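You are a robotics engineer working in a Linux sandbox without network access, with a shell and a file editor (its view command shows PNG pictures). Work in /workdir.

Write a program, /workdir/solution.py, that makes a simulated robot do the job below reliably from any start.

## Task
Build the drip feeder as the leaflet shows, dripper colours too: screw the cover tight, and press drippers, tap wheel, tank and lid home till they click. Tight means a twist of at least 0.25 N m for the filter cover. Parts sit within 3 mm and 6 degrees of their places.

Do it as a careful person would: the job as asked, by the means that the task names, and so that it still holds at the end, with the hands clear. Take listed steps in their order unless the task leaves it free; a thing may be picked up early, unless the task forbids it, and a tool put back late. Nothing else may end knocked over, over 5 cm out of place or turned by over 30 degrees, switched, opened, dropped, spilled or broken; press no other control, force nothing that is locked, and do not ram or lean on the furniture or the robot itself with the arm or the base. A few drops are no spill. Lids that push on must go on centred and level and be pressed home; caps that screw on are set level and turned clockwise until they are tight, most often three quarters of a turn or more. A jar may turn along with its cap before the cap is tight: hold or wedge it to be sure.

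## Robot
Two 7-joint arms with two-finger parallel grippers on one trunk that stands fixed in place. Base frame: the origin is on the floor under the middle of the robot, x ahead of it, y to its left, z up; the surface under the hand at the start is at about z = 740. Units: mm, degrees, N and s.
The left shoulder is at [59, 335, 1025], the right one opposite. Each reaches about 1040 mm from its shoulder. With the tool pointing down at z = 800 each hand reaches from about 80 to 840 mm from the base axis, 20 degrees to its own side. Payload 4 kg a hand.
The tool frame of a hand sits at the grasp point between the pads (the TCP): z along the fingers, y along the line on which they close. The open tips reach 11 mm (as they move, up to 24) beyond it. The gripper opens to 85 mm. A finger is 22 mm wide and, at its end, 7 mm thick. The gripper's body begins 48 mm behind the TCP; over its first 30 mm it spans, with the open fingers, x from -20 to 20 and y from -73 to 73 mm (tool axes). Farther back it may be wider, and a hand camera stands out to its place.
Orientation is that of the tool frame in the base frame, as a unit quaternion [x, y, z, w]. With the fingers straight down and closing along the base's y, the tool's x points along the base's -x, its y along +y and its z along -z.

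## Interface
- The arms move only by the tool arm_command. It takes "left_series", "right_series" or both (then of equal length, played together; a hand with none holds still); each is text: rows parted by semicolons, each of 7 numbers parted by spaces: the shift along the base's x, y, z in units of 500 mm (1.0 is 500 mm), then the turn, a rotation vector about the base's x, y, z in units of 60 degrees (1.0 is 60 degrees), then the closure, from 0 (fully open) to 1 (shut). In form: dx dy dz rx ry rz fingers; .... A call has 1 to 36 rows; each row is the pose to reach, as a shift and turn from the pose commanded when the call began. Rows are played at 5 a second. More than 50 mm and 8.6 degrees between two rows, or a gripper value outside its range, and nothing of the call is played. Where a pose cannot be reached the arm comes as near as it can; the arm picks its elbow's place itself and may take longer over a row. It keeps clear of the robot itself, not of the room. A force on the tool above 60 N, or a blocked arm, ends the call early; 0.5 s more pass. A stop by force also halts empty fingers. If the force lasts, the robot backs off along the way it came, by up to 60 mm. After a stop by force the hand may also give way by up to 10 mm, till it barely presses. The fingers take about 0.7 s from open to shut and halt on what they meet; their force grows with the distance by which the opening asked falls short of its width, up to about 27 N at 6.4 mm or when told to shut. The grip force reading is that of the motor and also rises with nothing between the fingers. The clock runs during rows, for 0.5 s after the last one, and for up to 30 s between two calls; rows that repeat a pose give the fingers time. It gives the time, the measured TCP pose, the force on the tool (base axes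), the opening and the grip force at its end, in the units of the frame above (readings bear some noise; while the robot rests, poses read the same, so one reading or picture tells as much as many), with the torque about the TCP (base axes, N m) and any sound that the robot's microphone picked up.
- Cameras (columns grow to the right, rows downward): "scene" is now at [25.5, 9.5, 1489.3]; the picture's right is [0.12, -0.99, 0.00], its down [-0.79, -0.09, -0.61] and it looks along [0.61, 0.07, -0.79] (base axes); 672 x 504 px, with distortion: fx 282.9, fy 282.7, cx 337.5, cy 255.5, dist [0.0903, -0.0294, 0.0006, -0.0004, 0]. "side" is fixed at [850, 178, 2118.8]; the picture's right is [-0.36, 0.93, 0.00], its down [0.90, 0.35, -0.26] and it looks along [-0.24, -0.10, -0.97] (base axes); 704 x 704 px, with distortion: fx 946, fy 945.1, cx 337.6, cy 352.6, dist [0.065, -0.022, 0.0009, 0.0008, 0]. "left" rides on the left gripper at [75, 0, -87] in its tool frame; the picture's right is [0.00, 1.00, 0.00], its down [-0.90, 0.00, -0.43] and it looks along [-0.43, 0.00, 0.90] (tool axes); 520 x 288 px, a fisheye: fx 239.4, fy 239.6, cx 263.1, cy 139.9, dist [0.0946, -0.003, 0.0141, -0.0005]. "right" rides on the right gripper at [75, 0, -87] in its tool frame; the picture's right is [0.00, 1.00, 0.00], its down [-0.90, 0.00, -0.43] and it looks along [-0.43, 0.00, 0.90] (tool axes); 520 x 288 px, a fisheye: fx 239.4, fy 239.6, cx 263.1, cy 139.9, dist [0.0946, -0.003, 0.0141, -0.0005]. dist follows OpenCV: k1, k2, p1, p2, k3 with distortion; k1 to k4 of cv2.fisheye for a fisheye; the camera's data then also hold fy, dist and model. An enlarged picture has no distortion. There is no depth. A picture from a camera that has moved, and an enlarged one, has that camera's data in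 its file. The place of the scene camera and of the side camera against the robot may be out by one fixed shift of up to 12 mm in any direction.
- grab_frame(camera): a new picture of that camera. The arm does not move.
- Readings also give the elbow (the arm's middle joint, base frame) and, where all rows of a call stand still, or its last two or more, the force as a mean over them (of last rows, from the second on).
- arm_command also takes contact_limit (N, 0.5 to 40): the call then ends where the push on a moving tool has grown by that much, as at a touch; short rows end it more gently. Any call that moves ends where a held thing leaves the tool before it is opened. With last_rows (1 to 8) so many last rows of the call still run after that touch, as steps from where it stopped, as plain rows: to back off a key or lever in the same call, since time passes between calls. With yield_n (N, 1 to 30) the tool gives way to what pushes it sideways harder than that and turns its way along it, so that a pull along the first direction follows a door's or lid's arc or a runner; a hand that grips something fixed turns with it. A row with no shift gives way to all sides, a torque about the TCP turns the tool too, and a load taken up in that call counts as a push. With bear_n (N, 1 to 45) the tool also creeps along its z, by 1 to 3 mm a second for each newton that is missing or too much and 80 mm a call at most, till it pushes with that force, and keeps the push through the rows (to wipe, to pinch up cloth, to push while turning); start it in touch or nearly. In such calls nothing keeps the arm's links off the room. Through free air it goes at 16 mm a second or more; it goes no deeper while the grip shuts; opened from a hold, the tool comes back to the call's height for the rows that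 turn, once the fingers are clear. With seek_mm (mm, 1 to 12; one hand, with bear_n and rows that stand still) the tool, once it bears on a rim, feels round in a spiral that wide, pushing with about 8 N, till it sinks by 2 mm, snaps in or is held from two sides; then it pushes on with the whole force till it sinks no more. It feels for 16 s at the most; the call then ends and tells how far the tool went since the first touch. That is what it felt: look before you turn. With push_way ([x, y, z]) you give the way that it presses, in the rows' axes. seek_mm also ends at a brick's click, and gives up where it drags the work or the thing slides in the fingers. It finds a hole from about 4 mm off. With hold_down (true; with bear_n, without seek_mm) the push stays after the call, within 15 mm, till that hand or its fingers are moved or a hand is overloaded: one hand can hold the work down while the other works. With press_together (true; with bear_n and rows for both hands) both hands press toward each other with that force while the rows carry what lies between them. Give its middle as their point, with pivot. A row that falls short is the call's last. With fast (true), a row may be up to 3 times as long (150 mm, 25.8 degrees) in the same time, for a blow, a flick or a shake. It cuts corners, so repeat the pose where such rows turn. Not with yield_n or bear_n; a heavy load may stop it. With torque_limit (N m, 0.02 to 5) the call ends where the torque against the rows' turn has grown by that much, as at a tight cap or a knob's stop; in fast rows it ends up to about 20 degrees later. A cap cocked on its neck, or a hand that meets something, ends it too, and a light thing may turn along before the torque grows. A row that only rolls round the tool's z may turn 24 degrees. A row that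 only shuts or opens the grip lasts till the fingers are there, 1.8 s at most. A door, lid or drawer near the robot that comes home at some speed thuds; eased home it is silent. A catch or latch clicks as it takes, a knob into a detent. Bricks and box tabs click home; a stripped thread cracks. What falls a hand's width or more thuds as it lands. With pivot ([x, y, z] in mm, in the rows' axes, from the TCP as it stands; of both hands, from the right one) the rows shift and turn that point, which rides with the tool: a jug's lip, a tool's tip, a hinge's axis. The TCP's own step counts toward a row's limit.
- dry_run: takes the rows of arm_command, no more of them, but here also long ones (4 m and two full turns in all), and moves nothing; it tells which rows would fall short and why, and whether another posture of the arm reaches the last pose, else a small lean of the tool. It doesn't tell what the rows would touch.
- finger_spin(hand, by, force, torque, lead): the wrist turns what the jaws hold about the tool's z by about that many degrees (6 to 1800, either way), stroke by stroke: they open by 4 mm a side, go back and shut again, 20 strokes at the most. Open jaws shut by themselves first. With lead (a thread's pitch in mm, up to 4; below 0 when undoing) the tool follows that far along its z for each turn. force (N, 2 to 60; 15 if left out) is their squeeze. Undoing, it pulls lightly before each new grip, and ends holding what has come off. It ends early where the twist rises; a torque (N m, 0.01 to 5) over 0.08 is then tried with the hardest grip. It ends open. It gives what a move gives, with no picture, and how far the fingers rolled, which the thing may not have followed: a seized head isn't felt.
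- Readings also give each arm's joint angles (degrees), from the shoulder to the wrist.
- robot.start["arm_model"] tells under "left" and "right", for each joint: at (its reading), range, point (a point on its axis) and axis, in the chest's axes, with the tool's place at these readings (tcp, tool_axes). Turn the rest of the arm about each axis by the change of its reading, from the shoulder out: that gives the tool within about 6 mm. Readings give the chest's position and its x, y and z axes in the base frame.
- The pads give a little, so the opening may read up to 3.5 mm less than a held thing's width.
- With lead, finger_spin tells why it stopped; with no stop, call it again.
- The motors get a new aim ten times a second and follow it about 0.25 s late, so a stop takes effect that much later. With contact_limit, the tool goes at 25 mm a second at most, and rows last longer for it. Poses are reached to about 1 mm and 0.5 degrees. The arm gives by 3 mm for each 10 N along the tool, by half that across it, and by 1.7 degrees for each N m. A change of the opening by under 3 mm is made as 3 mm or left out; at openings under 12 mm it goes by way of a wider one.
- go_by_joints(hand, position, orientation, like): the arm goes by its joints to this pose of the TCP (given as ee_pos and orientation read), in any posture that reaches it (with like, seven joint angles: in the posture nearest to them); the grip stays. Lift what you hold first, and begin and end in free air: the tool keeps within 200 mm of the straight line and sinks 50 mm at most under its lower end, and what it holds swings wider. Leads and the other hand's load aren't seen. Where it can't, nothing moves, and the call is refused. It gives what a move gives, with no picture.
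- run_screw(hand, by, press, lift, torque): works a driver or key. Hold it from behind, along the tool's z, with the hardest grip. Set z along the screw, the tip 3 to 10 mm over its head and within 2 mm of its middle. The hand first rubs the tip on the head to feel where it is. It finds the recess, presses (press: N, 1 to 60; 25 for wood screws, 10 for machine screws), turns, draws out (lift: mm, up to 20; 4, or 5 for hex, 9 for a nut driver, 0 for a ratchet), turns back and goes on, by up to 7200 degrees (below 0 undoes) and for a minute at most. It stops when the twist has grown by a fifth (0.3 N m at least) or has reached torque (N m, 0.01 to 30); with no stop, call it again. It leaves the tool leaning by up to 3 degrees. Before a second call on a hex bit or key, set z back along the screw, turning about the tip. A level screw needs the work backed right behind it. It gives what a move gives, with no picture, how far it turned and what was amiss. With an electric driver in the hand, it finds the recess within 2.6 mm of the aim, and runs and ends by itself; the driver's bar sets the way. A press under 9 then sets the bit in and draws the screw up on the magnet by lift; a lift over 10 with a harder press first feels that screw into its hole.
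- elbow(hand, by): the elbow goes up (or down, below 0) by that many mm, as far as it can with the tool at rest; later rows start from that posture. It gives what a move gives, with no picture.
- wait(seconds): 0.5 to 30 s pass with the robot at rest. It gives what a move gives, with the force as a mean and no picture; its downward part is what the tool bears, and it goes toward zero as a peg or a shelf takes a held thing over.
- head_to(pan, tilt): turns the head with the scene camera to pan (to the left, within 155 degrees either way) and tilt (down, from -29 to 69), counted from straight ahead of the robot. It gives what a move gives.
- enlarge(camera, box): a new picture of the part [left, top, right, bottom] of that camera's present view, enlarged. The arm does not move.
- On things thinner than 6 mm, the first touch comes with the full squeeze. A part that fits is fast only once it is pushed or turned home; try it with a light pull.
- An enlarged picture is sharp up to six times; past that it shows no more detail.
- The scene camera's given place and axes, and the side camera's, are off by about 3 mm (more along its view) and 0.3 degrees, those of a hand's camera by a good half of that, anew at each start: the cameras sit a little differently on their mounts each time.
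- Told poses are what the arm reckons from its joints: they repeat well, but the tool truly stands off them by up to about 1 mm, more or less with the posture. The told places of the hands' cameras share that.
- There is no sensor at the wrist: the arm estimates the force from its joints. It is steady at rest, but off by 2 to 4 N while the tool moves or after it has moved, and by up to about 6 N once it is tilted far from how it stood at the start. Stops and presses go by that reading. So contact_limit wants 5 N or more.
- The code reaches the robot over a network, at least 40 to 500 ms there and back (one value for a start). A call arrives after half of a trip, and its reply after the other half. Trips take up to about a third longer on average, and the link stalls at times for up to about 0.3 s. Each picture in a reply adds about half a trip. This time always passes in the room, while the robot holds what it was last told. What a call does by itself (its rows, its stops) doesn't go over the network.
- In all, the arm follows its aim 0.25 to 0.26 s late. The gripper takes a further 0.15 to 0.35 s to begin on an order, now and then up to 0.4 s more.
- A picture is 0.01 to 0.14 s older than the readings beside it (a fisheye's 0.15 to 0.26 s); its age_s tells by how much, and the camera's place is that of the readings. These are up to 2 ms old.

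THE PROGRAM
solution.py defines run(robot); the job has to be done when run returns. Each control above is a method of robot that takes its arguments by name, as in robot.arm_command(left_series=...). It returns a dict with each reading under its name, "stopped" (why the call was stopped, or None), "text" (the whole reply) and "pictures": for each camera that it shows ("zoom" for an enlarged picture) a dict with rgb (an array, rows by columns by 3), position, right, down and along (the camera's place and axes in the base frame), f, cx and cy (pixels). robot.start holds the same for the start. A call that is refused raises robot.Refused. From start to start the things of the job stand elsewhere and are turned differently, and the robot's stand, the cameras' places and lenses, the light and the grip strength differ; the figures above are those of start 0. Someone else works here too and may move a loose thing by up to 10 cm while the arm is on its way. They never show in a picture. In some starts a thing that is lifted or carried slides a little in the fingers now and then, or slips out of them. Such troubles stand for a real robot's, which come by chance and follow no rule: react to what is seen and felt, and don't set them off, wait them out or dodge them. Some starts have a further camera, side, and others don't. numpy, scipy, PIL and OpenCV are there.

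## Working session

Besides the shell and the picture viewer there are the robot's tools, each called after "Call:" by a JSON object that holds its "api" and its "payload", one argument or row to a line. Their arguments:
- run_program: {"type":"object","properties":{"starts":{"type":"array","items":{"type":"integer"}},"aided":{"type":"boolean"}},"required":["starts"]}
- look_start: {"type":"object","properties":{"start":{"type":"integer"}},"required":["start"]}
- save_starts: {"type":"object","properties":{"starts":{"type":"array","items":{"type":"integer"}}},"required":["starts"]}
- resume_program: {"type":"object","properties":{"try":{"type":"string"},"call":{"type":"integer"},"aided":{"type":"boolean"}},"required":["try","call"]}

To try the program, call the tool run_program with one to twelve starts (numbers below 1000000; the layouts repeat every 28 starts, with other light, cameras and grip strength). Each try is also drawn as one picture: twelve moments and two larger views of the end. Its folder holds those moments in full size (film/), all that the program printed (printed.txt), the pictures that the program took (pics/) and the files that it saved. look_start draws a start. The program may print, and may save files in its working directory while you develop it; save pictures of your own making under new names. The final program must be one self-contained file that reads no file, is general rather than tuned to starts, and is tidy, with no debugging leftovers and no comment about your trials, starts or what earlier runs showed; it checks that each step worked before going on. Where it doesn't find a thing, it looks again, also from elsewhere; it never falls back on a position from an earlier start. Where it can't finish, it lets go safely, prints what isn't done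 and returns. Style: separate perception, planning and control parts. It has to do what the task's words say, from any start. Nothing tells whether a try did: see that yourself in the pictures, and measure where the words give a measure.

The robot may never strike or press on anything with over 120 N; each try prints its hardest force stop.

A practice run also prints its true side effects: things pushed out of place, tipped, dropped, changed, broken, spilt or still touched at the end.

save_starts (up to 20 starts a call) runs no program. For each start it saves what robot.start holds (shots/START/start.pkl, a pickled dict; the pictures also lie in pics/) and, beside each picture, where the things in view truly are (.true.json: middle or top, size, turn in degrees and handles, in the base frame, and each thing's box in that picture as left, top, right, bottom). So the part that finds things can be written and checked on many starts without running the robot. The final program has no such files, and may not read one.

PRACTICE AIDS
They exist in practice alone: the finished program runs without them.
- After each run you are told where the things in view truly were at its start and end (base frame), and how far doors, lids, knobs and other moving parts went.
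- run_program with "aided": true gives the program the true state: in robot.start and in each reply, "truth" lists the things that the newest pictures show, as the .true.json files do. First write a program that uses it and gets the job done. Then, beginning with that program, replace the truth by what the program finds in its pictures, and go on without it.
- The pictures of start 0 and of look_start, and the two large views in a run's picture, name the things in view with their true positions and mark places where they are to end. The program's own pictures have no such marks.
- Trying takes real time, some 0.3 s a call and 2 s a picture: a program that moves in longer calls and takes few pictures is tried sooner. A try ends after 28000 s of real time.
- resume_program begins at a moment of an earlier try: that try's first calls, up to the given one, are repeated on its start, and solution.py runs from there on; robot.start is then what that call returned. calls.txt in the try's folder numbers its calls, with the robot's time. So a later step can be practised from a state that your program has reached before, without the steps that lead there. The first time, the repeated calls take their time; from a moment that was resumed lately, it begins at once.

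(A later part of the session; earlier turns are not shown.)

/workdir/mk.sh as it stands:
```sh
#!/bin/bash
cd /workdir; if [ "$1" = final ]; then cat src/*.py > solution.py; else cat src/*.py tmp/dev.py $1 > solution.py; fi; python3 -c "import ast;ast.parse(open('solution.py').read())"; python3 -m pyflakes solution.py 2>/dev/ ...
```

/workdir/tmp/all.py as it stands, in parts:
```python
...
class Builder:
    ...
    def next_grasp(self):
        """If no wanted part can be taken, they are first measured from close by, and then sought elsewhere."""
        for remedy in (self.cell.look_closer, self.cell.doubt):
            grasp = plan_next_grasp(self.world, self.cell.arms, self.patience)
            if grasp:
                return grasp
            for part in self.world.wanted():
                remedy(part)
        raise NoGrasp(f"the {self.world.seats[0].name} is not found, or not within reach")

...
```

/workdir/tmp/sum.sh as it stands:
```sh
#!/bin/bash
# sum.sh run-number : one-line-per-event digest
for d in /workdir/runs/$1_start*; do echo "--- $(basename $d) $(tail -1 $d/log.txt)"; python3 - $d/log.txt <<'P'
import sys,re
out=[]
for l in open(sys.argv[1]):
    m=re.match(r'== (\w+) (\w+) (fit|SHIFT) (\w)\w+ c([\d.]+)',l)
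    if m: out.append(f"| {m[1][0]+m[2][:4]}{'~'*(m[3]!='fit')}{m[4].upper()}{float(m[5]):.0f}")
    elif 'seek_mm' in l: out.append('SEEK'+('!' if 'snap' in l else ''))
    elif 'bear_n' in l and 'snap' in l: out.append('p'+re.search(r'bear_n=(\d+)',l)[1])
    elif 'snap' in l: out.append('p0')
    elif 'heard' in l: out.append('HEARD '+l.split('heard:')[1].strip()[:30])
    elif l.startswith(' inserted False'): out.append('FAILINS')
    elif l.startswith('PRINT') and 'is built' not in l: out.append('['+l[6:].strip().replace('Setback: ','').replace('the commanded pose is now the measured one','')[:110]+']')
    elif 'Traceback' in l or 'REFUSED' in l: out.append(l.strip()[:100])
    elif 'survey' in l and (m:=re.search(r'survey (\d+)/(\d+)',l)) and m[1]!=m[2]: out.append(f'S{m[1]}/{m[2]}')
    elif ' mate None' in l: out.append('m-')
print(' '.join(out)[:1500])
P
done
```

Call:
{"api": "run_program", "payload": {
  "starts": [300,301,302,303,304,305,306,307,308,309,310,311],
  "aided": true
}}

```text
start 300: the program ran to its end; ended at 1060 s after 509 calls; force stops 0; side effects: none; picture: runs/031_start300/film.png
truly, at the start (base frame, mm): filter screen middle [531.0, 265.0, 776.0], turned 92.0 degrees; orange seal middle [696.0, -22.0, 756.0], turned -124.0 degrees; filter cover middle [497.0, 345.0, 774.0], turned 119.0 degrees; feed tank middle [757.0, 303.0, 773.0], turned 60.0 degrees; tank lid middle [687.0, 117.0, 763.0], turned 126.0 degrees; tap wheel middle [673.0, -211.0, 757.0], turned -121.0 degrees; red dripper middle [446.0, -120.0, 750.0], turned -66.0 degrees; green dripper middle [442.0, -354.0, 750.0], turned 130.0 degrees; blue dripper middle [555.0, -316.0, 760.0], turned 35.0 degrees; red dripper middle [527.0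, -148.0, 760.0], turned 147.0 degrees; blue dripper middle [505.0, -235.0, 773.0], turned -90.0 degrees; green dripper middle [511.0, -379.0, 750.0], turned -124.0 degrees; feeder base middle [557.0, 10.0, 780.0], turned -90.0 degrees; plywood board middle [590.0, 10.0, 755.0], turned -90.0 degrees; straining cloth middle [570.0, -501.0, 760.0], its own corners [[536.0, -445.0, 741.0], [521.0, -545.0, 741.0], [592.0, -580.0, 741.0], [628.0, -405.0, 741.0]], 29% lying open; drip feeder leaflet middle [859.0, 9.0, 873.0], turned -89.0 degrees
truly, at the end (base frame, mm): filter screen middle [592.0, 55.0, 792.0], turned 85.0 degrees; orange seal middle [592.0, 55.0, 819.0], turned -68.0 degrees; filter cover middle [593.0, 55.0, 820.0], turned 50.0 degrees; feed tank middle [593.0, 55.0, 890.0], turned -140.0 degrees; tank lid middle [593.0, 55.0, 954.0], turned 107.0 degrees; tap wheel middle [593.0, -50.0, 797.0], turned -122.0 degrees; red dripper middle [519.0, -10.0, 794.0], turned -73.0 degrees; green dripper middle [519.0, 70.0, 794.0], turned 169.0 degrees; blue dripper middle [519.0, -50.0, 794.0], turned 119.0 degrees; red dripper middle [519.0, 110.0, 794.0], turned -138.0 degrees; blue dripper middle [519.0, 30.0, 794.0], turned -111.0 degrees; green dripper middle [518.0, -90.0, 794.0], turned -60.0 degrees; straining cloth middle [570.0, -501.0, 760.0], its own corners [[536.0, -445.0, 741.0], [521.0, -545.0, 741.0], [592.0, -580.0, 741.0], [628.0, -405.0, 741.0]], 29% lying open
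The drip feeder is built.

start 301: the program ran to its end; ended at 1036 s after 525 calls; force stops 0; side effects: none; picture: runs/031_start301/film.png
truly, at the start (base frame, mm): filter screen middle [472.0, 320.0, 754.0], turned 88.0 degrees; orange seal middle [776.0, -71.0, 753.0], turned 27.0 degrees; filter cover middle [581.0, 387.0, 764.0], turned 109.0 degrees; feed tank middle [604.0, 283.0, 777.0], turned 90.0 degrees; tank lid middle [756.0, 230.0, 763.0], turned 90.0 degrees; tap wheel middle [670.0, -308.0, 757.0], turned 179.0 degrees; red dripper middle [613.0, -326.0, 760.0], turned -66.0 degrees; green dripper middle [587.0, -215.0, 760.0], turned -30.0 degrees; blue dripper middle [562.0, -143.0, 760.0], turned 70.0 degrees; red dripper middle [594.0, -384.0, 750.0], turned 146.0 degrees; blue dripper middle [569.0, -346.0, 750.0], turned -58.0 degrees; green dripper middle [490.0, -73.0, 750.0], turned 69.0 degrees; feeder base middle [607.0, 10.0, 780.0], turned -90.0 degrees; plywood board middle [640.0, 10.0, 755.0], turned -90.0 degrees
truly, at the end (base frame, mm): filter screen middle [643.0, 55.0, 792.0], turned -3.0 degrees; orange seal middle [644.0, 55.0, 819.0], turned 26.0 degrees; filter cover middle [642.0, 55.0, 820.0], turned 85.0 degrees; feed tank middle [642.0, 55.0, 890.0], turned -109.0 degrees; tank lid middle [642.0, 55.0, 954.0], turned 60.0 degrees; tap wheel middle [642.0, -50.0, 797.0], turned 180.0 degrees; red dripper middle [568.0, -10.0, 794.0], turned 73.0 degrees; green dripper middle [568.0, -90.0, 794.0], turned -71.0 degrees; blue dripper middle [568.0, -50.0, 794.0], turned -165.0 degrees; red dripper middle [568.0, 110.0, 794.0], turned 168.0 degrees; blue dripper middle [568.0, 30.0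, 794.0], turned 143.0 degrees; green dripper middle [568.0, 70.0, 794.0], turned 80.0 degrees; straining cloth middle [620.0, -501.0, 760.0], its own corners [[586.0, -445.0, 741.0], [571.0, -545.0, 741.0], [642.0, -580.0, 741.0], [678.0, -405.0, 741.0]], 29% lying open
The drip feeder is built.

start 302: the program ran to its end; ended at 1075 s after 503 calls; force stops 0; side effects: none; picture: runs/031_start302/film.png
truly, at the start (base frame, mm): filter screen middle [505.0, 195.0, 776.0], turned -90.0 degrees; orange seal middle [700.0, 217.0, 756.0], turned -97.0 degrees; filter cover middle [436.0, 321.0, 770.0], turned 23.0 degrees; feed tank middle [791.0, 418.0, 767.0], turned -119.0 degrees; tank lid middle [689.0, 120.0, 763.0], turned 46.0 degrees; tap wheel middle [641.0, -326.0, 757.0], turned 79.0 degrees; red dripper middle [429.0, -39.0, 750.0], turned 12.0 degrees; green dripper middle [525.0, -151.0, 760.0], turned 99.0 degrees; blue dripper middle [426.0, -98.0, 750.0], turned -1.0 degrees; red dripper middle [575.0, -357.0, 750.0], turned 106.0 degrees; blue dripper middle [540.0, -253.0, 760.0], turned -10.0 degrees; green dripper middle [595.0, -248.0, 760.0], turned 11.0 degrees; feeder base middle [557.0, 10.0, 780.0], turned -90.0 degrees; plywood board middle [590.0, 10.0, 755.0], turned -90.0 degrees; straining cloth middle [570.0, -501.0, 760.0], its own corners [[536.0, -445.0, 741.0], [521.0, -545.0, 741.0], [592.0, -580.0, 741.0], [628.0, -405.0, 741.0]], 29% lying open; drip feeder leaflet middle [851.0, 28.0, 873.0], turned -91.0 degrees
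truly, at the end (base frame, mm): filter screen middle [593.0, 56.0, 792.0], turned 134.0 degrees; orange seal middle [594.0, 56.0, 819.0], turned -125.0 degrees; filter cover middle [593.0, 55.0, 820.0], turned 129.0 degrees; feed tank middle [593.0, 55.0, 890.0], turned -20.0 degrees; tank lid middle [593.0, 55.0, 954.0], turned 46.0 degrees; tap wheel middle [593.0, -50.0, 797.0], turned 124.0 degrees; red dripper middle [519.0, 110.0, 794.0], turned 59.0 degrees; green dripper middle [519.0, 70.0, 794.0], turned 168.0 degrees; blue dripper middle [519.0, 30.0, 794.0], turned 50.0 degrees; red dripper middle [519.0, -10.0, 794.0], turned 139.0 degrees; blue dripper middle [519.0, -50.0, 794.0], turned 87.0 degrees; green dripper middle [518.0, -90.0, 794.0], turned -35.0 degrees; straining cloth middle [570.0, -501.0, 760.0], its own corners [[536.0, -445.0, 741.0], [521.0, -545.0, 741.0], [592.0, -580.0, 741.0], [628.0, -405.0, 741.0]], 29% lying open
The drip feeder is built.

start 303: the program ran to its end; ended at 1092 s after 455 calls; force stops 0; side effects: none; picture: runs/031_start303/film.png
truly, at the start (base frame, mm): filter screen middle [477.0, 45.0, 766.0], turned 103.0 degrees; orange seal middle [701.0, 268.0, 756.0], turned -107.0 degrees; filter cover middle [614.0, 386.0, 774.0], turned -165.0 degrees; feed tank middle [807.0, 504.0, 767.0], turned -120.0 degrees; tank lid middle [735.0, 179.0, 763.0], turned 95.0 degrees; tap wheel middle [660.0, -174.0, 757.0], turned 127.0 degrees; red dripper middle [528.0, -315.0, 750.0], turned -4.0 degrees; green dripper middle [490.0, -17.0, 750.0], turned 33.0 degrees; blue dripper middle [487.0, -62.0, 750.0], turned 177.0 degrees; red dripper middle [598.0, -299.0, 750.0], turned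 -166.0 degrees; blue dripper middle [588.0, -169.0, 760.0], turned -36.0 degrees; green dripper middle [588.0, -262.0, 760.0], turned 5.0 degrees; feeder base middle [607.0, 60.0, 780.0], turned -90.0 degrees; plywood board middle [640.0, 60.0, 755.0], turned -90.0 degrees; straining cloth middle [620.0, -451.0, 760.0], its own corners [[586.0, -395.0, 741.0], [571.0, -495.0, 741.0], [642.0, -530.0, 741.0], [678.0, -355.0, 741.0]], 29% lying open
truly, at the end (base frame, mm): filter screen middle [642.0, 105.0, 792.0], turned 153.0 degrees; orange seal middle [643.0, 106.0, 819.0], turned -114.0 degrees; filter cover middle [643.0, 105.0, 820.0], turned 165.0 degrees; feed tank middle [643.0, 105.0, 890.0], turned 81.0 degrees; tank lid middle [643.0, 105.0, 954.0], turned 95.0 degrees; tap wheel middle [642.0, 0.0, 797.0], turned 128.0 degrees; red dripper middle [569.0, 160.0, 794.0], turned 70.0 degrees; green dripper middle [569.0, 120.0, 794.0], turned 71.0 degrees; blue dripper middle [569.0, 80.0, 794.0], turned 142.0 degrees; red dripper middle [568.0, 40.0, 794.0], turned -92.0 degrees; blue dripper middle [568.0, 0.0, 794.0], turned -50.0 degrees; green dripper middle [568.0, -40.0, 794.0], turned 143.0 degrees; straining cloth middle [620.0, -451.0, 760.0], its own corners [[586.0, -395.0, 741.0], [571.0, -495.0, 741.0], [642.0, -530.0, 741.0], [678.0, -355.0, 741.0]], 29% lying open
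The drip feeder is built.

start 304: the program ran to its end; ended at 1568 s after 725 calls; force stops 0; side effects: none; picture: runs/031_start304/film.png
truly, at the start (base frame, mm): filter screen middle [641.0, 245.0, 776.0], turned -129.0 degrees; orange seal middle [798.0, 66.0, 756.0], turned -165.0 degrees; filter cover middle [566.0, 270.0, 774.0], turned 31.0 degrees; feed tank middle [752.0, 457.0, 767.0], turned -93.0 degrees; tank lid middle [798.0, -26.0, 763.0], turned 148.0 degrees; tap wheel middle [816.0, -277.0, 757.0], turned 128.0 degrees; red dripper middle [696.0, -331.0, 760.0], turned -22.0 degrees; green dripper middle [540.0, -142.0, 750.0], turned 65.0 degrees; blue dripper middle [626.0, -207.0, 760.0], turned 0.0 degrees; red dripper middle [670.0, -410.0, 750.0], turned -140.0 degrees; blue dripper middle [634.0, -325.0, 760.0], turned 20.0 degrees; green dripper middle [615.0, -416.0, 750.0], turned -117.0 degrees; feeder base middle [657.0, -40.0, 780.0], turned -90.0 degrees
truly, at the end (base frame, mm): filter screen middle [679.0, 70.0, 786.0], turned -119.0 degrees; orange seal middle [798.0, 66.0, 756.0], turned -165.0 degrees; filter cover middle [566.0, 270.0, 774.0], turned 31.0 degrees; feed tank middle [752.0, 457.0, 767.0], turned -93.0 degrees; tank lid middle [798.0, -26.0, 763.0], turned 148.0 degrees; tap wheel middle [692.0, -100.0, 797.0], turned -87.0 degrees; red dripper middle [618.0, -60.0, 794.0], turned -80.0 degrees; green dripper middle [618.0, -140.0, 794.0], turned -174.0 degrees; blue dripper middle [618.0, -20.0, 794.0], turned -135.0 degrees; red dripper middle [618.0, 60.0, 794.0], turned 178.0 degrees; blue dripper middle [618.0, -100.0, 794.0], turned -133.0 degrees; green dripper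 middle [618.0, 20.0, 794.0], turned 15.0 degrees; straining cloth middle [670.0, -551.0, 760.0], its own corners [[636.0, -495.0, 741.0], [621.0, -595.0, 741.0], [692.0, -630.0, 741.0], [728.0, -455.0, 741.0]], 29% lying open
Not done: filter screen, orange seal, filter cover, feed tank, tank lid.

start 305: the program ran to its end; ended at 937 s after 446 calls; force stops 0; side effects: none; picture: runs/031_start305/film.png
truly, at the start (base frame, mm): filter screen middle [467.0, 285.0, 776.0], turned 90.0 degrees; orange seal middle [731.0, -17.0, 750.0], turned 168.0 degrees; filter cover middle [541.0, 337.0, 764.0], turned -75.0 degrees; feed tank middle [738.0, 292.0, 774.0], turned -46.0 degrees; tank lid middle [693.0, 59.0, 763.0], turned 93.0 degrees; tap wheel middle [664.0, -321.0, 757.0], turned -62.0 degrees; red dripper middle [533.0, -427.0, 750.0], turned -152.0 degrees; green dripper middle [540.0, -228.0, 760.0], turned 3.0 degrees; blue dripper middle [398.0, -106.0, 750.0], turned 20.0 degrees; red dripper middle [429.0, -150.0, 750.0], turned -107.0 degrees; blue dripper middle [523.0, -365.0, 760.0], turned 139.0 degrees; green dripper middle [581.0, -402.0, 750.0], turned -31.0 degrees; feeder base middle [557.0, -40.0, 780.0], turned -90.0 degrees; plywood board middle [590.0, -40.0, 755.0], turned -90.0 degrees
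truly, at the end (base frame, mm): filter screen middle [592.0, 6.0, 792.0], turned 51.0 degrees; orange seal middle [592.0, 7.0, 819.0], turned 136.0 degrees; filter cover middle [592.0, 6.0, 820.0], turned -63.0 degrees; feed tank middle [592.0, 6.0, 890.0], turned -101.0 degrees; tank lid middle [592.0, 6.0, 954.0], turned 66.0 degrees; tap wheel middle [592.0, -99.0, 797.0], turned -53.0 degrees; red dripper middle [518.0, -59.0, 794.0], turned -61.0 degrees; green dripper middle [518.0, -139.0, 794.0], turned 52.0 degrees; blue dripper middle [518.0, -19.0, 794.0], turned -39.0 degrees; red dripper middle [518.0, 61.0, 794.0], turned 132.0 degrees; blue dripper middle [518.0, -99.0, 794.0], turned -85.0 degrees; green dripper middle [518.0, 21.0, 794.0], turned 68.0 degrees; straining cloth middle [570.0, -551.0, 760.0], its own corners [[536.0, -495.0, 741.0], [521.0, -595.0, 741.0], [592.0, -630.0, 741.0], [628.0, -455.0, 741.0]], 29% lying open
The drip feeder is built.

start 306: the program ran to its end; ended at 1405 s after 551 calls; force stops 0; side effects: none; picture: runs/031_start306/film.png
truly, at the start (base frame, mm): filter screen middle [525.0, 318.0, 766.0], turned -16.0 degrees; orange seal middle [692.0, 54.0, 756.0], turned -163.0 degrees; filter cover middle [565.0, 231.0, 774.0], turned -2.0 degrees; feed tank middle [651.0, 358.0, 767.0], turned 7.0 degrees; tank lid middle [705.0, 145.0, 763.0], turned -90.0 degrees; tap wheel middle [666.0, -339.0, 757.0], turned 140.0 degrees; red dripper middle [527.0, -197.0, 760.0], turned 96.0 degrees; green dripper middle [424.0, -85.0, 750.0], turned 175.0 degrees; blue dripper middle [457.0, -414.0, 750.0], turned 1.0 degrees; red dripper middle [533.0, -317.0, 760.0], turned 139.0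 degrees; blue dripper middle [526.0, -408.0, 750.0], turned 9.0 degrees; green dripper middle [539.0, -240.0, 760.0], turned -15.0 degrees; feeder base middle [557.0, -40.0, 780.0], turned -90.0 degrees; plywood board middle [590.0, -40.0, 755.0], turned -90.0 degrees
truly, at the end (base frame, mm): filter screen middle [592.0, 5.0, 792.0], turned -65.0 degrees; orange seal middle [592.0, 6.0, 819.0], turned -165.0 degrees; filter cover middle [592.0, 5.0, 820.0], turned -31.0 degrees; feed tank middle [592.0, 5.0, 890.0], turned -62.0 degrees; tank lid middle [592.0, 5.0, 954.0], turned -101.0 degrees; tap wheel middle [592.0, -100.0, 797.0], turned 87.0 degrees; red dripper middle [518.0, 60.0, 794.0], turned 65.0 degrees; green dripper middle [518.0, -140.0, 794.0], turned -15.0 degrees; blue dripper middle [518.0, -100.0, 794.0], turned -119.0 degrees; red dripper middle [518.0, -60.0, 794.0], turned -33.0 degrees; blue dripper middle [518.0, -20.0, 794.0], turned -119.0 degrees; green dripper middle [518.0, 20.0, 794.0], turned 157.0 degrees; straining cloth middle [570.0, -551.0, 760.0], its own corners [[536.0, -495.0, 741.0], [521.0, -595.0, 741.0], [592.0, -630.0, 741.0], [628.0, -455.0, 741.0]], 29% lying open
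The drip feeder is built.

start 307: the program ran to its end; ended at 1230 s after 967 calls; force stops 0; side effects: df dripper0 is still touched; picture: runs/031_start307/film.png
truly, at the start (base frame, mm): filter screen middle [529.0, 390.0, 754.0], turned 1.0 degrees; orange seal middle [691.0, -1.0, 756.0], turned -136.0 degrees; filter cover middle [431.0, 313.0, 769.0], turned 113.0 degrees; feed tank middle [655.0, 515.0, 767.0], turned -96.0 degrees; tank lid middle [688.0, 177.0, 763.0], turned -59.0 degrees; tap wheel middle [666.0, -304.0, 757.0], turned 164.0 degrees; red dripper middle [469.0, -367.0, 750.0], turned -67.0 degrees; green dripper middle [438.0, -88.0, 750.0], turned 98.0 degrees; blue dripper middle [495.0, -155.0, 760.0], turned 107.0 degrees; red dripper middle [583.0, -344.0, 750.0], turned 147.0 degrees; blue dripper middle [505.0, -289.0, 773.0], turned 136.0 degrees; green dripper middle [548.0, -355.0, 750.0], turned 9.0 degrees; feeder base middle [557.0, 10.0, 780.0], turned -90.0 degrees; plywood board middle [590.0, 10.0, 755.0], turned -90.0 degrees; straining cloth middle [570.0, -501.0, 760.0], its own corners [[536.0, -445.0, 741.0], [521.0, -545.0, 741.0], [592.0, -580.0, 741.0], [628.0, -405.0, 741.0]], 29% lying open; drip feeder leaflet middle [848.0, 42.0, 873.0], turned -90.0 degrees
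truly, at the end (base frame, mm): filter screen middle [529.0, 390.0, 754.0], turned 1.0 degrees; orange seal middle [691.0, -1.0, 756.0], turned -136.0 degrees; filter cover middle [431.0, 313.0, 769.0], turned 113.0 degrees; feed tank middle [655.0, 515.0, 767.0], turned -96.0 degrees; tank lid middle [688.0, 177.0, 763.0], turned -59.0 degrees; tap wheel middle [666.0, -304.0, 757.0], turned 164.0 degrees; red dripper middle [170.0, 149.0, 742.0], turned 180.0 degrees; green dripper middle [518.0, -90.0, 794.0], turned -94.0 degrees; blue dripper middle [518.0, 30.0, 794.0], turned -129.0 degrees; red dripper middle [518.0, 110.0, 794.0], turned 165.0 degrees; blue dripper middle [518.0, -50.0, 794.0], turned -101.0 degrees; green dripper middle [518.0, 70.0, 794.0], turned 159.0 degrees; straining cloth middle [570.0, -501.0, 760.0], its own corners [[536.0, -445.0, 741.0], [521.0, -545.0, 741.0], [592.0, -580.0, 741.0], [628.0, -405.0, 741.0]], 29% lying open
Not done: red dripper, tap wheel, filter screen, orange seal, filter cover, feed tank, tank lid.

start 308: the program ran to its end; ended at 1458 s after 597 calls; force stops 0; side effects: none; picture: runs/031_start308/film.png
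truly, at the start (base frame, mm): filter screen middle [505.0, 245.0, 776.0], turned -90.0 degrees; orange seal middle [663.0, 154.0, 756.0], turned -94.0 degrees; filter cover middle [551.0, 433.0, 764.0], turned -61.0 degrees; feed tank middle [756.0, 373.0, 767.0], turned 77.0 degrees; tank lid middle [671.0, 247.0, 763.0], turned 83.0 degrees; tap wheel middle [706.0, -240.0, 757.0], turned -21.0 degrees; red dripper middle [599.0, -170.0, 760.0], turned 17.0 degrees; green dripper middle [519.0, -332.0, 750.0], turned 75.0 degrees; blue dripper middle [536.0, -204.0, 760.0], turned -28.0 degrees; red dripper middle [580.0, -297.0, 750.0], turned -133.0 degrees; blue dripper middle [521.0, -300.0, 750.0], turned -66.0 degrees; green dripper middle [445.0, -302.0, 750.0], turned -76.0 degrees; feeder base middle [557.0, 60.0, 780.0], turned -90.0 degrees; plywood board middle [590.0, 60.0, 755.0], turned -90.0 degrees; straining cloth middle [570.0, -451.0, 760.0], its own corners [[536.0, -395.0, 741.0], [521.0, -495.0, 741.0], [592.0, -530.0, 741.0], [628.0, -355.0, 741.0]], 29% lying open; drip feeder leaflet middle [861.0, 34.0, 873.0], turned -92.0 degrees
truly, at the end (base frame, mm): filter screen middle [593.0, 105.0, 792.0], turned -110.0 degrees; orange seal middle [593.0, 105.0, 819.0], turned -103.0 degrees; filter cover middle [593.0, 105.0, 820.0], turned -95.0 degrees; feed tank middle [593.0, 105.0, 890.0], turned 69.0 degrees; tank lid middle [593.0, 105.0, 954.0], turned 62.0 degrees; tap wheel middle [593.0, 0.0, 797.0], turned -41.0 degrees; red dripper middle [519.0, 160.0, 794.0], turned 130.0 degrees; green dripper middle [519.0, 120.0, 794.0], turned 180.0 degrees; blue dripper middle [519.0, 0.0, 794.0], turned -91.0 degrees; red dripper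 middle [519.0, 40.0, 794.0], turned 125.0 degrees; blue dripper middle [519.0, 80.0, 794.0], turned -179.0 degrees; green dripper middle [519.0, -40.0, 794.0], turned 62.0 degrees; straining cloth middle [570.0, -451.0, 760.0], its own corners [[536.0, -395.0, 741.0], [521.0, -495.0, 741.0], [592.0, -530.0, 741.0], [628.0, -355.0, 741.0]], 29% lying open
The drip feeder is built.

start 309: the program ran to its end; ended at 1007 s after 483 calls; force stops 0; side effects: none; picture: runs/031_start309/film.png
truly, at the start (base frame, mm): filter screen middle [493.0, 378.0, 766.0], turned -133.0 degrees; orange seal middle [627.0, 195.0, 756.0], turned 130.0 degrees; filter cover middle [536.0, 308.0, 774.0], turned 14.0 degrees; feed tank middle [658.0, 410.0, 767.0], turned 176.0 degrees; tank lid middle [682.0, -118.0, 763.0], turned -177.0 degrees; tap wheel middle [615.0, -255.0, 757.0], turned 41.0 degrees; red dripper middle [444.0, -54.0, 750.0], turned -125.0 degrees; green dripper middle [546.0, -145.0, 760.0], turned 84.0 degrees; blue dripper middle [445.0, -116.0, 751.0], turned 114.0 degrees; red dripper middle [567.0, -354.0, 750.0], turned -16.0 degrees; blue dripper middle [504.0, -351.0, 750.0], turned -141.0 degrees; green dripper middle [486.0, -388.0, 750.0], turned 4.0 degrees; feeder base middle [557.0, 10.0, 780.0], turned -90.0 degrees; plywood board middle [590.0, 10.0, 755.0], turned -90.0 degrees; straining cloth middle [570.0, -501.0, 760.0], its own corners [[536.0, -445.0, 741.0], [521.0, -545.0, 741.0], [592.0, -580.0, 741.0], [628.0, -405.0, 741.0]], 29% lying open; drip feeder leaflet middle [845.0, 29.0, 873.0], turned -92.0 degrees
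truly, at the end (base frame, mm): filter screen middle [592.0, 56.0, 792.0], turned 166.0 degrees; orange seal middle [592.0, 57.0, 819.0], turned 134.0 degrees; filter cover middle [592.0, 56.0, 820.0], turned -102.0 degrees; feed tank middle [592.0, 56.0, 890.0], turned 105.0 degrees; tank lid middle [592.0, 56.0, 954.0], turned -178.0 degrees; tap wheel middle [592.0, -49.0, 797.0], turned 53.0 degrees; red dripper middle [518.0, 110.0, 794.0], turned 130.0 degrees; green dripper middle [519.0, -90.0, 794.0], turned 176.0 degrees; blue dripper middle [518.0, 30.0, 794.0], turned -149.0 degrees; red dripper middle [518.0, -10.0, 794.0], turned -155.0 degrees; blue dripper middle [518.0, -50.0, 794.0], turned -104.0 degrees; green dripper middle [518.0, 70.0, 794.0], turned 170.0 degrees; straining cloth middle [570.0, -501.0, 760.0], its own corners [[536.0, -445.0, 741.0], [521.0, -545.0, 741.0], [592.0, -580.0, 741.0], [628.0, -405.0, 741.0]], 29% lying open
The drip feeder is built.

start 310: the program ran to its end; ended at 2198 s after 1240 calls; force stops 0; side effects: none; picture: runs/031_start310/film.png
truly, at the start (base frame, mm): filter screen middle [422.0, -71.0, 766.0], turned -159.0 degrees; orange seal middle [595.0, 159.0, 756.0], turned 41.0 degrees; filter cover middle [485.0, 315.0, 771.0], turned -108.0 degrees; feed tank middle [605.0, 327.0, 774.0], turned 84.0 degrees; tank lid middle [715.0, 76.0, 763.0], turned -79.0 degrees; tap wheel middle [617.0, -371.0, 757.0], turned 116.0 degrees; red dripper middle [453.0, -422.0, 750.0], turned -151.0 degrees; green dripper middle [537.0, -275.0, 760.0], turned -36.0 degrees; blue dripper middle [409.0, -174.0, 750.0], turned 117.0 degrees; red dripper middle [510.0, -197.0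, 760.0], turned 133.0 degrees; blue dripper middle [440.0, -115.0, 750.0], turned 106.0 degrees; green dripper middle [568.0, -412.0, 750.0], turned -65.0 degrees; feeder base middle [557.0, -40.0, 780.0], turned -90.0 degrees; plywood board middle [590.0, -40.0, 755.0], turned -90.0 degrees; straining cloth middle [570.0, -551.0, 760.0], its own corners [[536.0, -495.0, 741.0], [521.0, -595.0, 741.0], [592.0, -630.0, 741.0], [628.0, -455.0, 741.0]], 29% lying open; drip feeder leaflet middle [860.0, -40.0, 873.0], turned -90.0 degrees
truly, at the end (base frame, mm): filter screen middle [517.0, -36.0, 819.0], turned -160.0 degrees; orange seal middle [595.0, 159.0, 756.0], turned 41.0 degrees; filter cover middle [485.0, 315.0, 771.0], turned -108.0 degrees; feed tank middle [599.0, 328.0, 773.0], turned 145.0 degrees; tank lid middle [715.0, 76.0, 763.0], turned -79.0 degrees; tap wheel middle [593.0, -100.0, 797.0], turned 157.0 degrees; red dripper middle [519.0, -59.0, 794.0], turned -84.0 degrees; green dripper middle [519.0, -139.0, 794.0], turned -128.0 degrees; blue dripper middle [519.0, -19.0, 794.0], turned 140.0 degrees; red dripper middle [519.0, 61.0, 794.0], turned 132.0 degrees; blue dripper middle [519.0, -99.0, 794.0], turned -156.0 degrees; green dripper middle [519.0, 21.0, 794.0], turned -90.0 degrees; straining cloth middle [570.0, -551.0, 760.0], its own corners [[536.0, -495.0, 741.0], [521.0, -595.0, 741.0], [592.0, -630.0, 741.0], [628.0, -455.0, 741.0]], 29% lying open
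Not done: filter screen, orange seal, filter cover, feed tank, tank lid.

start 311: the program ran to its end; ended at 967 s after 486 calls; force stops 0; side effects: none; picture: runs/031_start311/film.png
truly, at the start (base frame, mm): filter screen middle [505.0, 145.0, 776.0], turned -90.0 degrees; orange seal middle [613.0, 166.0, 756.0], turned -5.0 degrees; filter cover middle [506.0, 246.0, 774.0], turned -176.0 degrees; feed tank middle [564.0, 262.0, 777.0], turned 175.0 degrees; tank lid middle [702.0, 166.0, 763.0], turned -101.0 degrees; tap wheel middle [726.0, -345.0, 753.0], turned -158.0 degrees; red dripper middle [524.0, -403.0, 750.0], turned -99.0 degrees; green dripper middle [419.0, -93.0, 750.0], turned -60.0 degrees; blue dripper middle [420.0, -163.0, 750.0], turned -63.0 degrees; red dripper middle [537.0, -346.0, 760.0], turned -33.0 degrees; blue dripper middle [442.0, -416.0, 750.0], turned 53.0 degrees; green dripper middle [535.0, -237.0, 760.0], turned -38.0 degrees; feeder base middle [557.0, -40.0, 780.0], turned -90.0 degrees; plywood board middle [590.0, -40.0, 755.0], turned -90.0 degrees; straining cloth middle [570.0, -551.0, 760.0], its own corners [[536.0, -495.0, 741.0], [521.0, -595.0, 741.0], [592.0, -630.0, 741.0], [628.0, -455.0, 741.0]], 29% lying open
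truly, at the end (base frame, mm): filter screen middle [593.0, 4.0, 792.0], turned -110.0 degrees; orange seal middle [593.0, 4.0, 819.0], turned 14.0 degrees; filter cover middle [593.0, 5.0, 820.0], turned 137.0 degrees; feed tank middle [593.0, 5.0, 890.0], turned -149.0 degrees; tank lid middle [593.0, 5.0, 954.0], turned -125.0 degrees; tap wheel middle [593.0, -100.0, 797.0], turned -114.0 degrees; red dripper middle [519.0, 60.0, 794.0], turned 159.0 degrees; green dripper middle [519.0, 20.0, 794.0], turned -4.0 degrees; blue dripper middle [519.0, -20.0, 794.0], turned -71.0 degrees; red dripper middle [519.0, -60.0, 794.0], turned -165.0 degrees; blue dripper middle [519.0, -100.0, 794.0], turned -81.0 degrees; green dripper middle [519.0, -140.0, 794.0], turned -94.0 degrees; straining cloth middle [570.0, -551.0, 760.0], its own corners [[536.0, -495.0, 741.0], [521.0, -595.0, 741.0], [592.0, -630.0, 741.0], [628.0, -455.0, 741.0]], 29% lying open
The drip feeder is built.
```

```bash
cd /workdir && ./mk.sh final; tmp/sum.sh 031 | sed 's/\[dropped.\]//g; s/ p[0-9]*//g; s/HEARD [a-z ]*//g; s/is not found, or not within reach/NF/g' | cut -c1-900
```

```text
--- 031_start300 END cpu 240.64 t 1060.0 calls 509
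| bdripL2 | gdripR5 | gdripR5 | rdripL5 | bdripR6 | rdripR8 | rdrip~L3 | rdripR5 | twheeR1 [DROP tap wheel [ 669. -202.  827.]]  | twheeR1 | fscreL3 [DROP filter screen [560. 163. 871.]]  | fscreL3 | osealL3 [DROP orange seal [601.  50. 867.]]  | osealR3 | fcoveL1 | ftank~L2 | ftankL2 [DROP feed tank [583.  92. 937.]]  | ftankR2 | tlidL2 [DROP tank lid [616. 159. 966.]] | tlidL2
--- 031_start301 END cpu 193.49 t 1036.2 calls 525
| rdripR4 | bdripR5 | gdripL6 | bdrip~L1 | bdripL5 | rdrip~R2 | rdripR6 [DROP red dripper [ 506. -339.  874.]] | rdripR6 | gdrip~L4 | gdripR4 [DROP green dripper [379. -61. 801.]]  | gdripR5 | twheeR1 | fscre~L0 | fscreL8 | osealR6 [DROP orange seal [761. -56. 834.]]  | osealR4 | fcoveL0 | ftankR2 | tlidL2 [DROP tank lid [753. 223. 854.]] | tlidL2
--- 031_start302 END cpu 278.31 t 1075.0 calls 503
| rdripL4 | rdripR5 | bdripL5 | gdripR5 | bdrip~R2 | bdripR4 | gdrip~R1 | gdripR4 | twheeR1 [DROP tap wheel [ 633. -282.  839.]]  | twheeR1 | fscreR3 [DROP filter screen [577.  77. 882.]]  | fscreL7 | osealL3 [DROP orange seal [694. 208. 828.]]  | osealL3 | fcoveL1 [DROP filter cover [549. 129. 874.]]  | fcove~L5 [the filter cover is not where it was.] S2/3 | fcoveL0 | ftankL2 | tlidL2 SEEK
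--- 031_start303 END cpu 212.19 t 1091.3 calls 455
| bdripR5 | gdripL4 | rdripL4 | gdripR5 | rdrip~R1 | rdripR4 | bdrip~L4 | bdripR4 | twheeR0 | fscreL3 | osealL3 [DROP orange seal [645. 116. 864.]]  | osealL3 | fcoveL0 [DROP filter cover [628. 239. 870.]] | fcoveL0 | ftankL2 [DROP feed tank [670. 174. 931.]] | ftankR2 | tlidL2
--- 031_start304 END cpu 820.73 t 1567.8 calls 725
| bdripL4 | rdripR5 | gdripR5 | gdripL5 | rdripR8 | bdrip~R2 | bdripR4 [DROP blue dripper [ 607. -122.  879.]]  | bdripR6 | rdripR6 [DROP red dripper [ 690. -273.  883.]] | rdripR5 | twheeR1 [DROP tap wheel [ 751. -184.  849.]]  | twheeR1 | twhee~L9 | twheeR2 | fscreL4 [DROP filter screen [679.  69. 877.]]  S4/5 | fscreL7 [the filter screen is not where it was.] S4/5 | fscreL8 [the filter screen is not where it was.] S4/5 | fscreR8 [the filter screen is not where it was.] S4/5 | fscreL7 [the filter screen is not where it was.] S4/5 | fscre~L1 [the filter screen is not where it was.] S4/5 | fscreR8 [the filter screen is not where it was.] S4/5 | fscre~R1 [the filter screen is not where it was.] S4/5 | fscre~L1 [the fingers missed the filter screen.] S4/5 | fscreR8 [the right hand finds no clear way.] S4/5 | fscre~R1 [the fingers missed the filter screen.] S4/5 | fscreL6 [the filter screen
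--- 031_start305 END cpu 184.61 t 937.2 calls 446
| bdripR5 [DROP blue dripper [ 428. -121.  834.]]  | rdripL4 | rdripR4 | bdripL5 SEEK | bdripR7 | gdrip~R2 | gdripR6 | gdrip~R1 | gdripR5 | twheeR1 SEEK! | fscreR4 | osealR4 | fcoveR1 | ftankR2 | tlidR2 [DROP tank lid [ 647.   45. 1018.]] | tlidL2 SEEK!
--- 031_start306 END cpu 434.21 t 1404.9 calls 551
| bdripR6 SEEK | bdripR6 | rdrip~L1 | rdripL5 | gdrip~R2 [the fingers met something on their way to the green dripper.] | gdrip~R4 [the green dripper has slipped out of the fingers.] | gdrip~R4 | gdripL6 | rdrip~R4 | rdripR8 [the right hand finds no clear way.] | rdrip~R0 | rdripR12 | gdrip~L4 | gdripL7 | twheeR1 [the tap wheel has slipped out of the fingers.] S5/6 | twheeR0 | fscreL4 | osealL3 [DROP orange seal [675.  47. 843.]]  | osealL3 | fcoveL0 [DROP filter cover [575. 153. 863.]]  | fcoveL0 SEEK | ftankL2 | tlidL2 SEEK!
--- 031_start307 END cpu 315.84 t 1229.6 calls 967
| bdripL2 [DROP blue dripper [ 512. -120.  855.]]  | rdripR4 [DROP red dripper [505. -18. 844.]]  S11/12 S0/1 S0/1 S0/1 S0/1 S0/1 S0/1 S0/1 S0/1 S0/1 S0/1 S0/1 S0/1 | gdripR4 [DROP green dripper [517.  69. 835.]]  S11/12 S0/1 S0/1 S0/1 S0/1 S0/1 S0/1 S0/1 S0/1 S0/1 S0/1 S0/1 S0/1 | rdripR5 | gdripR5 [DROP green dripper [527. -48. 846.]]  S10/11 S0/1 S0/1 S0/1 S0/1 S0/1 S0/1 S0/1 S0/1 S0/1 S0/1 S0/1 S0/1 | bdrip~L1 | bdripL4 | bdrip~L1 | bdripR4 | gdrip~R2 | gdripL4 | gdrip~L2 | gdripR4 [the red dripper NF.] S6/7 S0/1 S0/1 S0/1 S0/1 S0/1 S0/1 S0/1 S0/1 S0/1 S0/1 S0/1 S0/1 [the red dripper NF.] S6/7 S0/1 S0/1 S0/1 S0/1 S0/1 S0/1 S0/1 S0/1 S0/1 S0/1 S0/1 S0/1 [the red dripper NF.] S6/7 S0/1 S0/1 S0/1 S0/1 S0/1 S0/1 S0/1 S0/1 S0/1 S0/1 S0/1 S0/1 [the red dripper NF.] S6/7 S0/1 S0/1 S0/1 S0/1 S0/1 S0/1 S0/1 S0/1 S0/1 S0/1 S0/1 S0/1 [the red dripper NF.] [Not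 done: red dripper, tap wheel, filt
--- 031_start308 END cpu 325.91 t 1457.5 calls 597
| gdripR5 | gdripL6 | bdrip~R2 | bdripL6 | rdrip~R2 | rdripL5 [DROP red dripper [348.  46. 847.]]  | rdripR4 | gdripL6 | gdrip~R1 | gdripR4 | rdrip~R2 | rdripL5 | bdrip~R3 | bdripR5 | twheeR1 | fscreL3 [DROP filter screen [560. 157. 875.]] S4/5 S0/1 S0/1 | fscreL3 | osealL3 [the fingers missed the orange seal.] | osealL3 [DROP orange seal [600. 113. 865.]]  | osealL3 | fcoveL0 [DROP filter cover [569. 280. 863.]]  | fcoveL0 | ftankL2 | tlidL2
--- 031_start309 END cpu 284.17 t 1006.7 calls 483
| gdripR6 | rdripL6 | bdripL5 | rdripR8 | gdrip~L1 | gdripL5 | bdrip~R2 | bdripR6 | twheeR0 [DROP tap wheel [ 600. -111.  852.]] | twheeR0 | fscreL4 | osealL3 [DROP orange seal [623. 175. 840.]]  | osealL3 | fcoveL1 [DROP filter cover [582. 101. 879.]]  | fcoveR2 | fcove~L8 | fcoveL2 | ftankL2 | tlidR2
--- 031_start310 END cpu 1097.48 t 2197.5 calls 1240
| rdripR4 [DROP red dripper [ 478. -201.  839.]]  | bdripR4 | gdripR6 | rdripR6 | rdripR8 [DROP red dripper [ 444. -141.  827.]]  | rdripL6 | bdrip~L4 | bdripR4 | gdrip~L4 | gdripR4 | twheeR1 [the fingers missed the tap wheel.] | twheeR1 | fscreR3 [DROP filter screen [515. -27. 908.]]  S4/5 S0/1 S0/1 S0/1 S0/1 S0/1 | fscre~L2 [the filter screen is not where it was.] S4/5 S0/1 S0/1 S0/1 S0/1 S0/1 | fscre~L2 [the filter screen is not where it was.] S4/5 S0/1 S0/1 S0/1 S0/1 S0/1 | fscre~L3 [the filter screen is not where it was.] S4/5 S0/1 S0/1 S0/1 S0/1 S0/1 | fscre~L1 [the fingers missed the filter screen.] S4/5 | fscreL7 [the filter screen is not where it was.] S4/5 S0/1 S0/1 S0/1 S0/1 S0/1 | fscre~L4 [the filter screen is not where it was.] S4/5 | fscre~L1 [the filter screen is not where it was.] S4/5 S0/1 S0/1 S0/1 S0/1 S0/1 | fscre~L1 [the filter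 screen is not where it was.] S4/5 S0/1
--- 031_start311 END cpu 231.27 t 967.0 calls 486
| gdripR4 [the fingers missed the green dripper.] | bdripR4 | gdripR4 | bdripR5 | rdripR5 | gdrip~R4 | gdripL5 | rdrip~R4 | rdripR6 | twheeR2 [DROP tap wheel [ 632. -173.  850.]]  | twheeR3 | fscreR3 | osealR3 | fcoveR1 [DROP filter cover [551. 120. 871.]]  | fcoveR1 | ftankR2 [DROP feed tank [519. 256. 890.]] | ftankL2 SEEK | tlidL2 [DROP tank lid [660. 104. 950.]] | tlidR2
```

```bash
cd /workdir && sed -n '5,116p' src/c_perception.py | grep -v '^$' | head -112; sed -n '/^def paint_share/,/^def level_grid/p;/^def isolation/,/^def dyed_cloth/p' src/c_perception.py; for s in 304 310; do grep -A9 "DROP filter screen" runs/031_start$s/log.txt | grep -v "^  #" | cut -c1-150 | head -5; done
```

```text
# ----------------------------------------------------------------------------------------
# Middle and spread of each paint in (log red/green, log blue/green, log brightness).
PAINTS = {
    "table": ((-0.23, 0.10, 4.7), (0.06, 0.07, 0.6)),
    "wood": ((0.28, -0.55, 5.0), (0.09, 0.14, 0.6)),
    "cloth": ((0.14, -0.29, 4.8), (0.05, 0.05, 0.5)),
    "red": ((1.15, -0.2, 4.8), (0.3, 0.2, 0.6)),
    "orange": ((1.05, -0.9, 4.8), (0.22, 0.33, 0.6)),
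    "green": ((-0.8, -0.75, 4.5), (0.25, 0.25, 0.6)),
    "blue": ((-0.48, 0.58, 4.7), (0.17, 0.17, 0.6)),
    "yellow": ((0.28, -1.85, 5.2), (0.13, 0.5, 0.5)),
    "white": ((0.02, -0.09, 5.15), (0.07, 0.08, 0.35)),
    "black": ((0.05, -0.05, 3.8), (0.08, 0.09, 0.35)),
}
BLENDS = {"grey": ("white", "black", "cloth"), "warm": ("red", "orange")}
KIN = {"red": "warm", "orange": "warm"}   # paints that shade into each other in a cloth's folds
SHEEN = {"black": "grey"}                 # how a glossy paint may look
FABRICS = ("cloth", "white", "wood", "orange", "red")
CLEAR_EDGE = 0.014
LEAST_SCORE, GOOD_SCORE = 0.3, 0.6
class View:
    """A pinhole picture and the place it was taken from."""
    def __init__(self, rgb, frame, focal, middle):
        self.rgb, self.frame, self.focal, self.middle = rgb, frame, focal, middle
        self.size = vec(*rgb.shape[1::-1])
    @classmethod
    def of(cls, picture):
        axes = Rotation.from_matrix(np.array([picture[key] for key in ("right", "down", "along")]).T)
        return cls(np.asarray(picture["rgb"]), Frame(vec(*picture["position"]), axes.as_matrix()),
                   float(picture["f"]), vec(picture["cx"], picture["cy"]))
    @classmethod
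    def mosaic(cls, tiles):
        """One view out of several that were taken from the same place."""
        focal = min(tile.focal for tile in tiles)
        low = np.min([-tile.middle / tile.focal for tile in tiles], 0) * focal
        high = np.max([(tile.size - tile.middle) / tile.focal for tile in tiles], 0) * focal
        rgb = np.zeros((*(high - low).astype(int)[::-1], 3), np.uint8)
        for tile in tiles:
            scale = focal / tile.focal
            mapping = np.c_[scale * np.eye(2), -low - scale * tile.middle]
            cv2.warpAffine(tile.rgb, mapping, rgb.shape[1::-1], rgb, borderMode=cv2.BORDER_TRANSPARENT)
        return cls(rgb, tiles[0].frame, focal, -low)
    @property
    def eye(self):
        return self.frame.p
    def project(self, points):
        local = self.frame.to_local(points)
        return local[..., :2] / np.maximum(local[..., 2:], 1) * self.focal + self.middle
    def shows(self, points, margin=0.0):
        pixels = self.project(points)
        return ((pixels > margin) & (pixels < self.size - 1 - margin)).all(-1)
    def on_level(self, pixel, z):
        ray = self.frame.R @ np.r_[(pixel - self.middle) / self.focal, 1]
        return self.eye + ray * (z - self.eye[2]) / min(ray[2], -0.05)
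    def scale(self, point):
        """Pixels to a millimetre at this point."""
        return self.focal / max(self.frame.to_local(point)[2], 1)
    @cached_property
    def smooth(self):
        return cv2.GaussianBlur(self.rgb.astype(np.float32), (0, 0), 0.8)
    @cached_property
    def paints(self):
        """For each paint, how likely each pixel is to show it."""
        red, green, blue = cv2.split(np.log(self.smooth + 10))
        tones = red - green, blue - green, np.maximum(np.maximum(red, green), blue)
        odds = {name: np.square(np.square(1 / (1 + sum(np.square((tone - mean) / spread) for tone, mean, spread
                                                       in zip(tones, *paint)) / 5))) / float(np.prod(paint[1]))
                for name, paint in PAINTS.items()}
        total = sum(odds.values()) + 1e-3
        paints = {name: value / total * self.rgb.any(2) for name, value in odds.items()}
        return paints | {name: sum(paints[one] for one in blend) for name, blend in BLENDS.items()}
    def sample(self, image, pixels):
        grid = np.atleast_3d(pixels).astype(np.float32)
        return cv2.remap(image, grid[..., 0], grid[..., 1], cv2.INTER_LINEAR, borderMode=cv2.BORDER_REPLICATE)
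    def cover(self, hulls, grow=0):
        """Mask of the pixels covered by these convex hulls."""
        mask = np.zeros(self.rgb.shape[:2], np.uint8)
        for hull in hulls:
            fill_hull(mask, self.project(hull), 1)
        return cv2.dilate(mask, np.ones((2 * grow + 1,) * 2, np.uint8)) > 0
    def edge_offsets(self, pixels, normals, reach, breadth):
        """How far along each normal the nearest clear edge lies, and how strong it is over `breadth` pixels."""
        steps = np.arange(-np.ceil(reach) - 1.5, np.ceil(reach) + 1.6, 0.5)
        lines = pixels[:, None] + steps[:, None] * normals[:, None]
        tangents = square_to(normals)[:, None]
        sideways = [share * breadth * tangents for share in np.linspace(-0.5, 0.5, int(breadth / 2) + 2)]
        profile = sum(self.sample(self.smooth, lines + aside) for aside in sideways) / len(sideways)
        slope = (profile[:, 4:] - profile[:, :-4]) / 2
        tone = profile.mean(1, keepdims=True)
        strength = norm(contrast(slope, tone))
        before, here, after, steps = strength[:, :-2], strength[:, 1:-1], strength[:, 2:], steps[3:-3]
        merit = np.minimum(here, 0.05 + here / 3) * np.exp(-(steps / reach) ** 2) * (here >= before) * (here > after)
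        pick = np.arange(len(pixels)), merit.argmax(1)
        bend = np.minimum(before[pick] - 2 * here[pick] + after[pick], -1e-9)
        offsets = steps[pick[1]] + np.clip(0.25 * (before[pick] - after[pick]) / bend, -0.25, 0.25)
        return offsets, here[pick] * (merit[pick] > 0)
def paint_share(view, part, unsure):
    """How much of a part's picture has the paint that it should have; unsure pixels count little."""
    patches = [(view.project(hull), paint) for hull, paint in part.patches(view.eye)]
    spread = np.vstack([pixels for pixels, _ in patches])
    low, high = np.clip([spread.min(0), spread.max(0) + 2], 0, view.size).astype(int)
    canvas, window = np.zeros((high - low)[::-1] + 1, np.uint8), np.s_[low[1]:high[1], low[0]:high[0]]
    for label, (pixels, _) in enumerate(patches):
        fill_hull(canvas, pixels - low, label + 1)
    shares = [np.where(unsure[window], 0.2, view.paints[SHEEN.get(paint, paint)][window])[canvas[:-1, :-1] == label + 1]
              for label, (_, paint) in enumerate(patches) if paint != "hollow"]
    return float(np.concatenate(shares + [[0]]).mean())


# ----------------------------------------------------------------------------------------
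# Perception: finding the fixtures, the leaflet's colours and the parts
# ----------------------------------------------------------------------------------------

GRID_LOW, GRID_HIGH, GRID_CELL = vec(120, -960), vec(1200, 960), 4.0


def level_grid(view):
def isolation(view, part, unsure):
    """How much of a band around a part's picture is not of its own paint."""
    inner, outer = (view.cover(part.hulls(), grow) for grow in (2, 2 + int(5 * view.scale(part.centre))))
    alike = (view.paints[KIN.get(part.colour, part.colour)] * ~unsure)[outer & ~inner]
    return 1 - alike.sum() / max(len(alike), 1)


def dyed_cloth(view, colour, scale):
PRINT DROP filter screen [679.  69. 877.]
PRINT Setback: dropped.
 d63 survey 4/5 19s [73, 79, 74, 78]
 d64 survey 1/1 4s [39]
== filter screen fit left c7.2 at [271.1 110.4 754.9] ax [ 0.7  0.  -0.7] mid [-22.6  -0.   37.2] open 46.0 z [ 0.   0.7 -0.7] gz [ 0.1 -0.7 -0.7] 1.8
PRINT DROP filter screen [515. -27. 908.]
PRINT Setback: dropped.
 d61 survey 4/5 11s [79, 85, 78, 76]
 d62 survey 0/1 7s []
  WAYPOINTS
```

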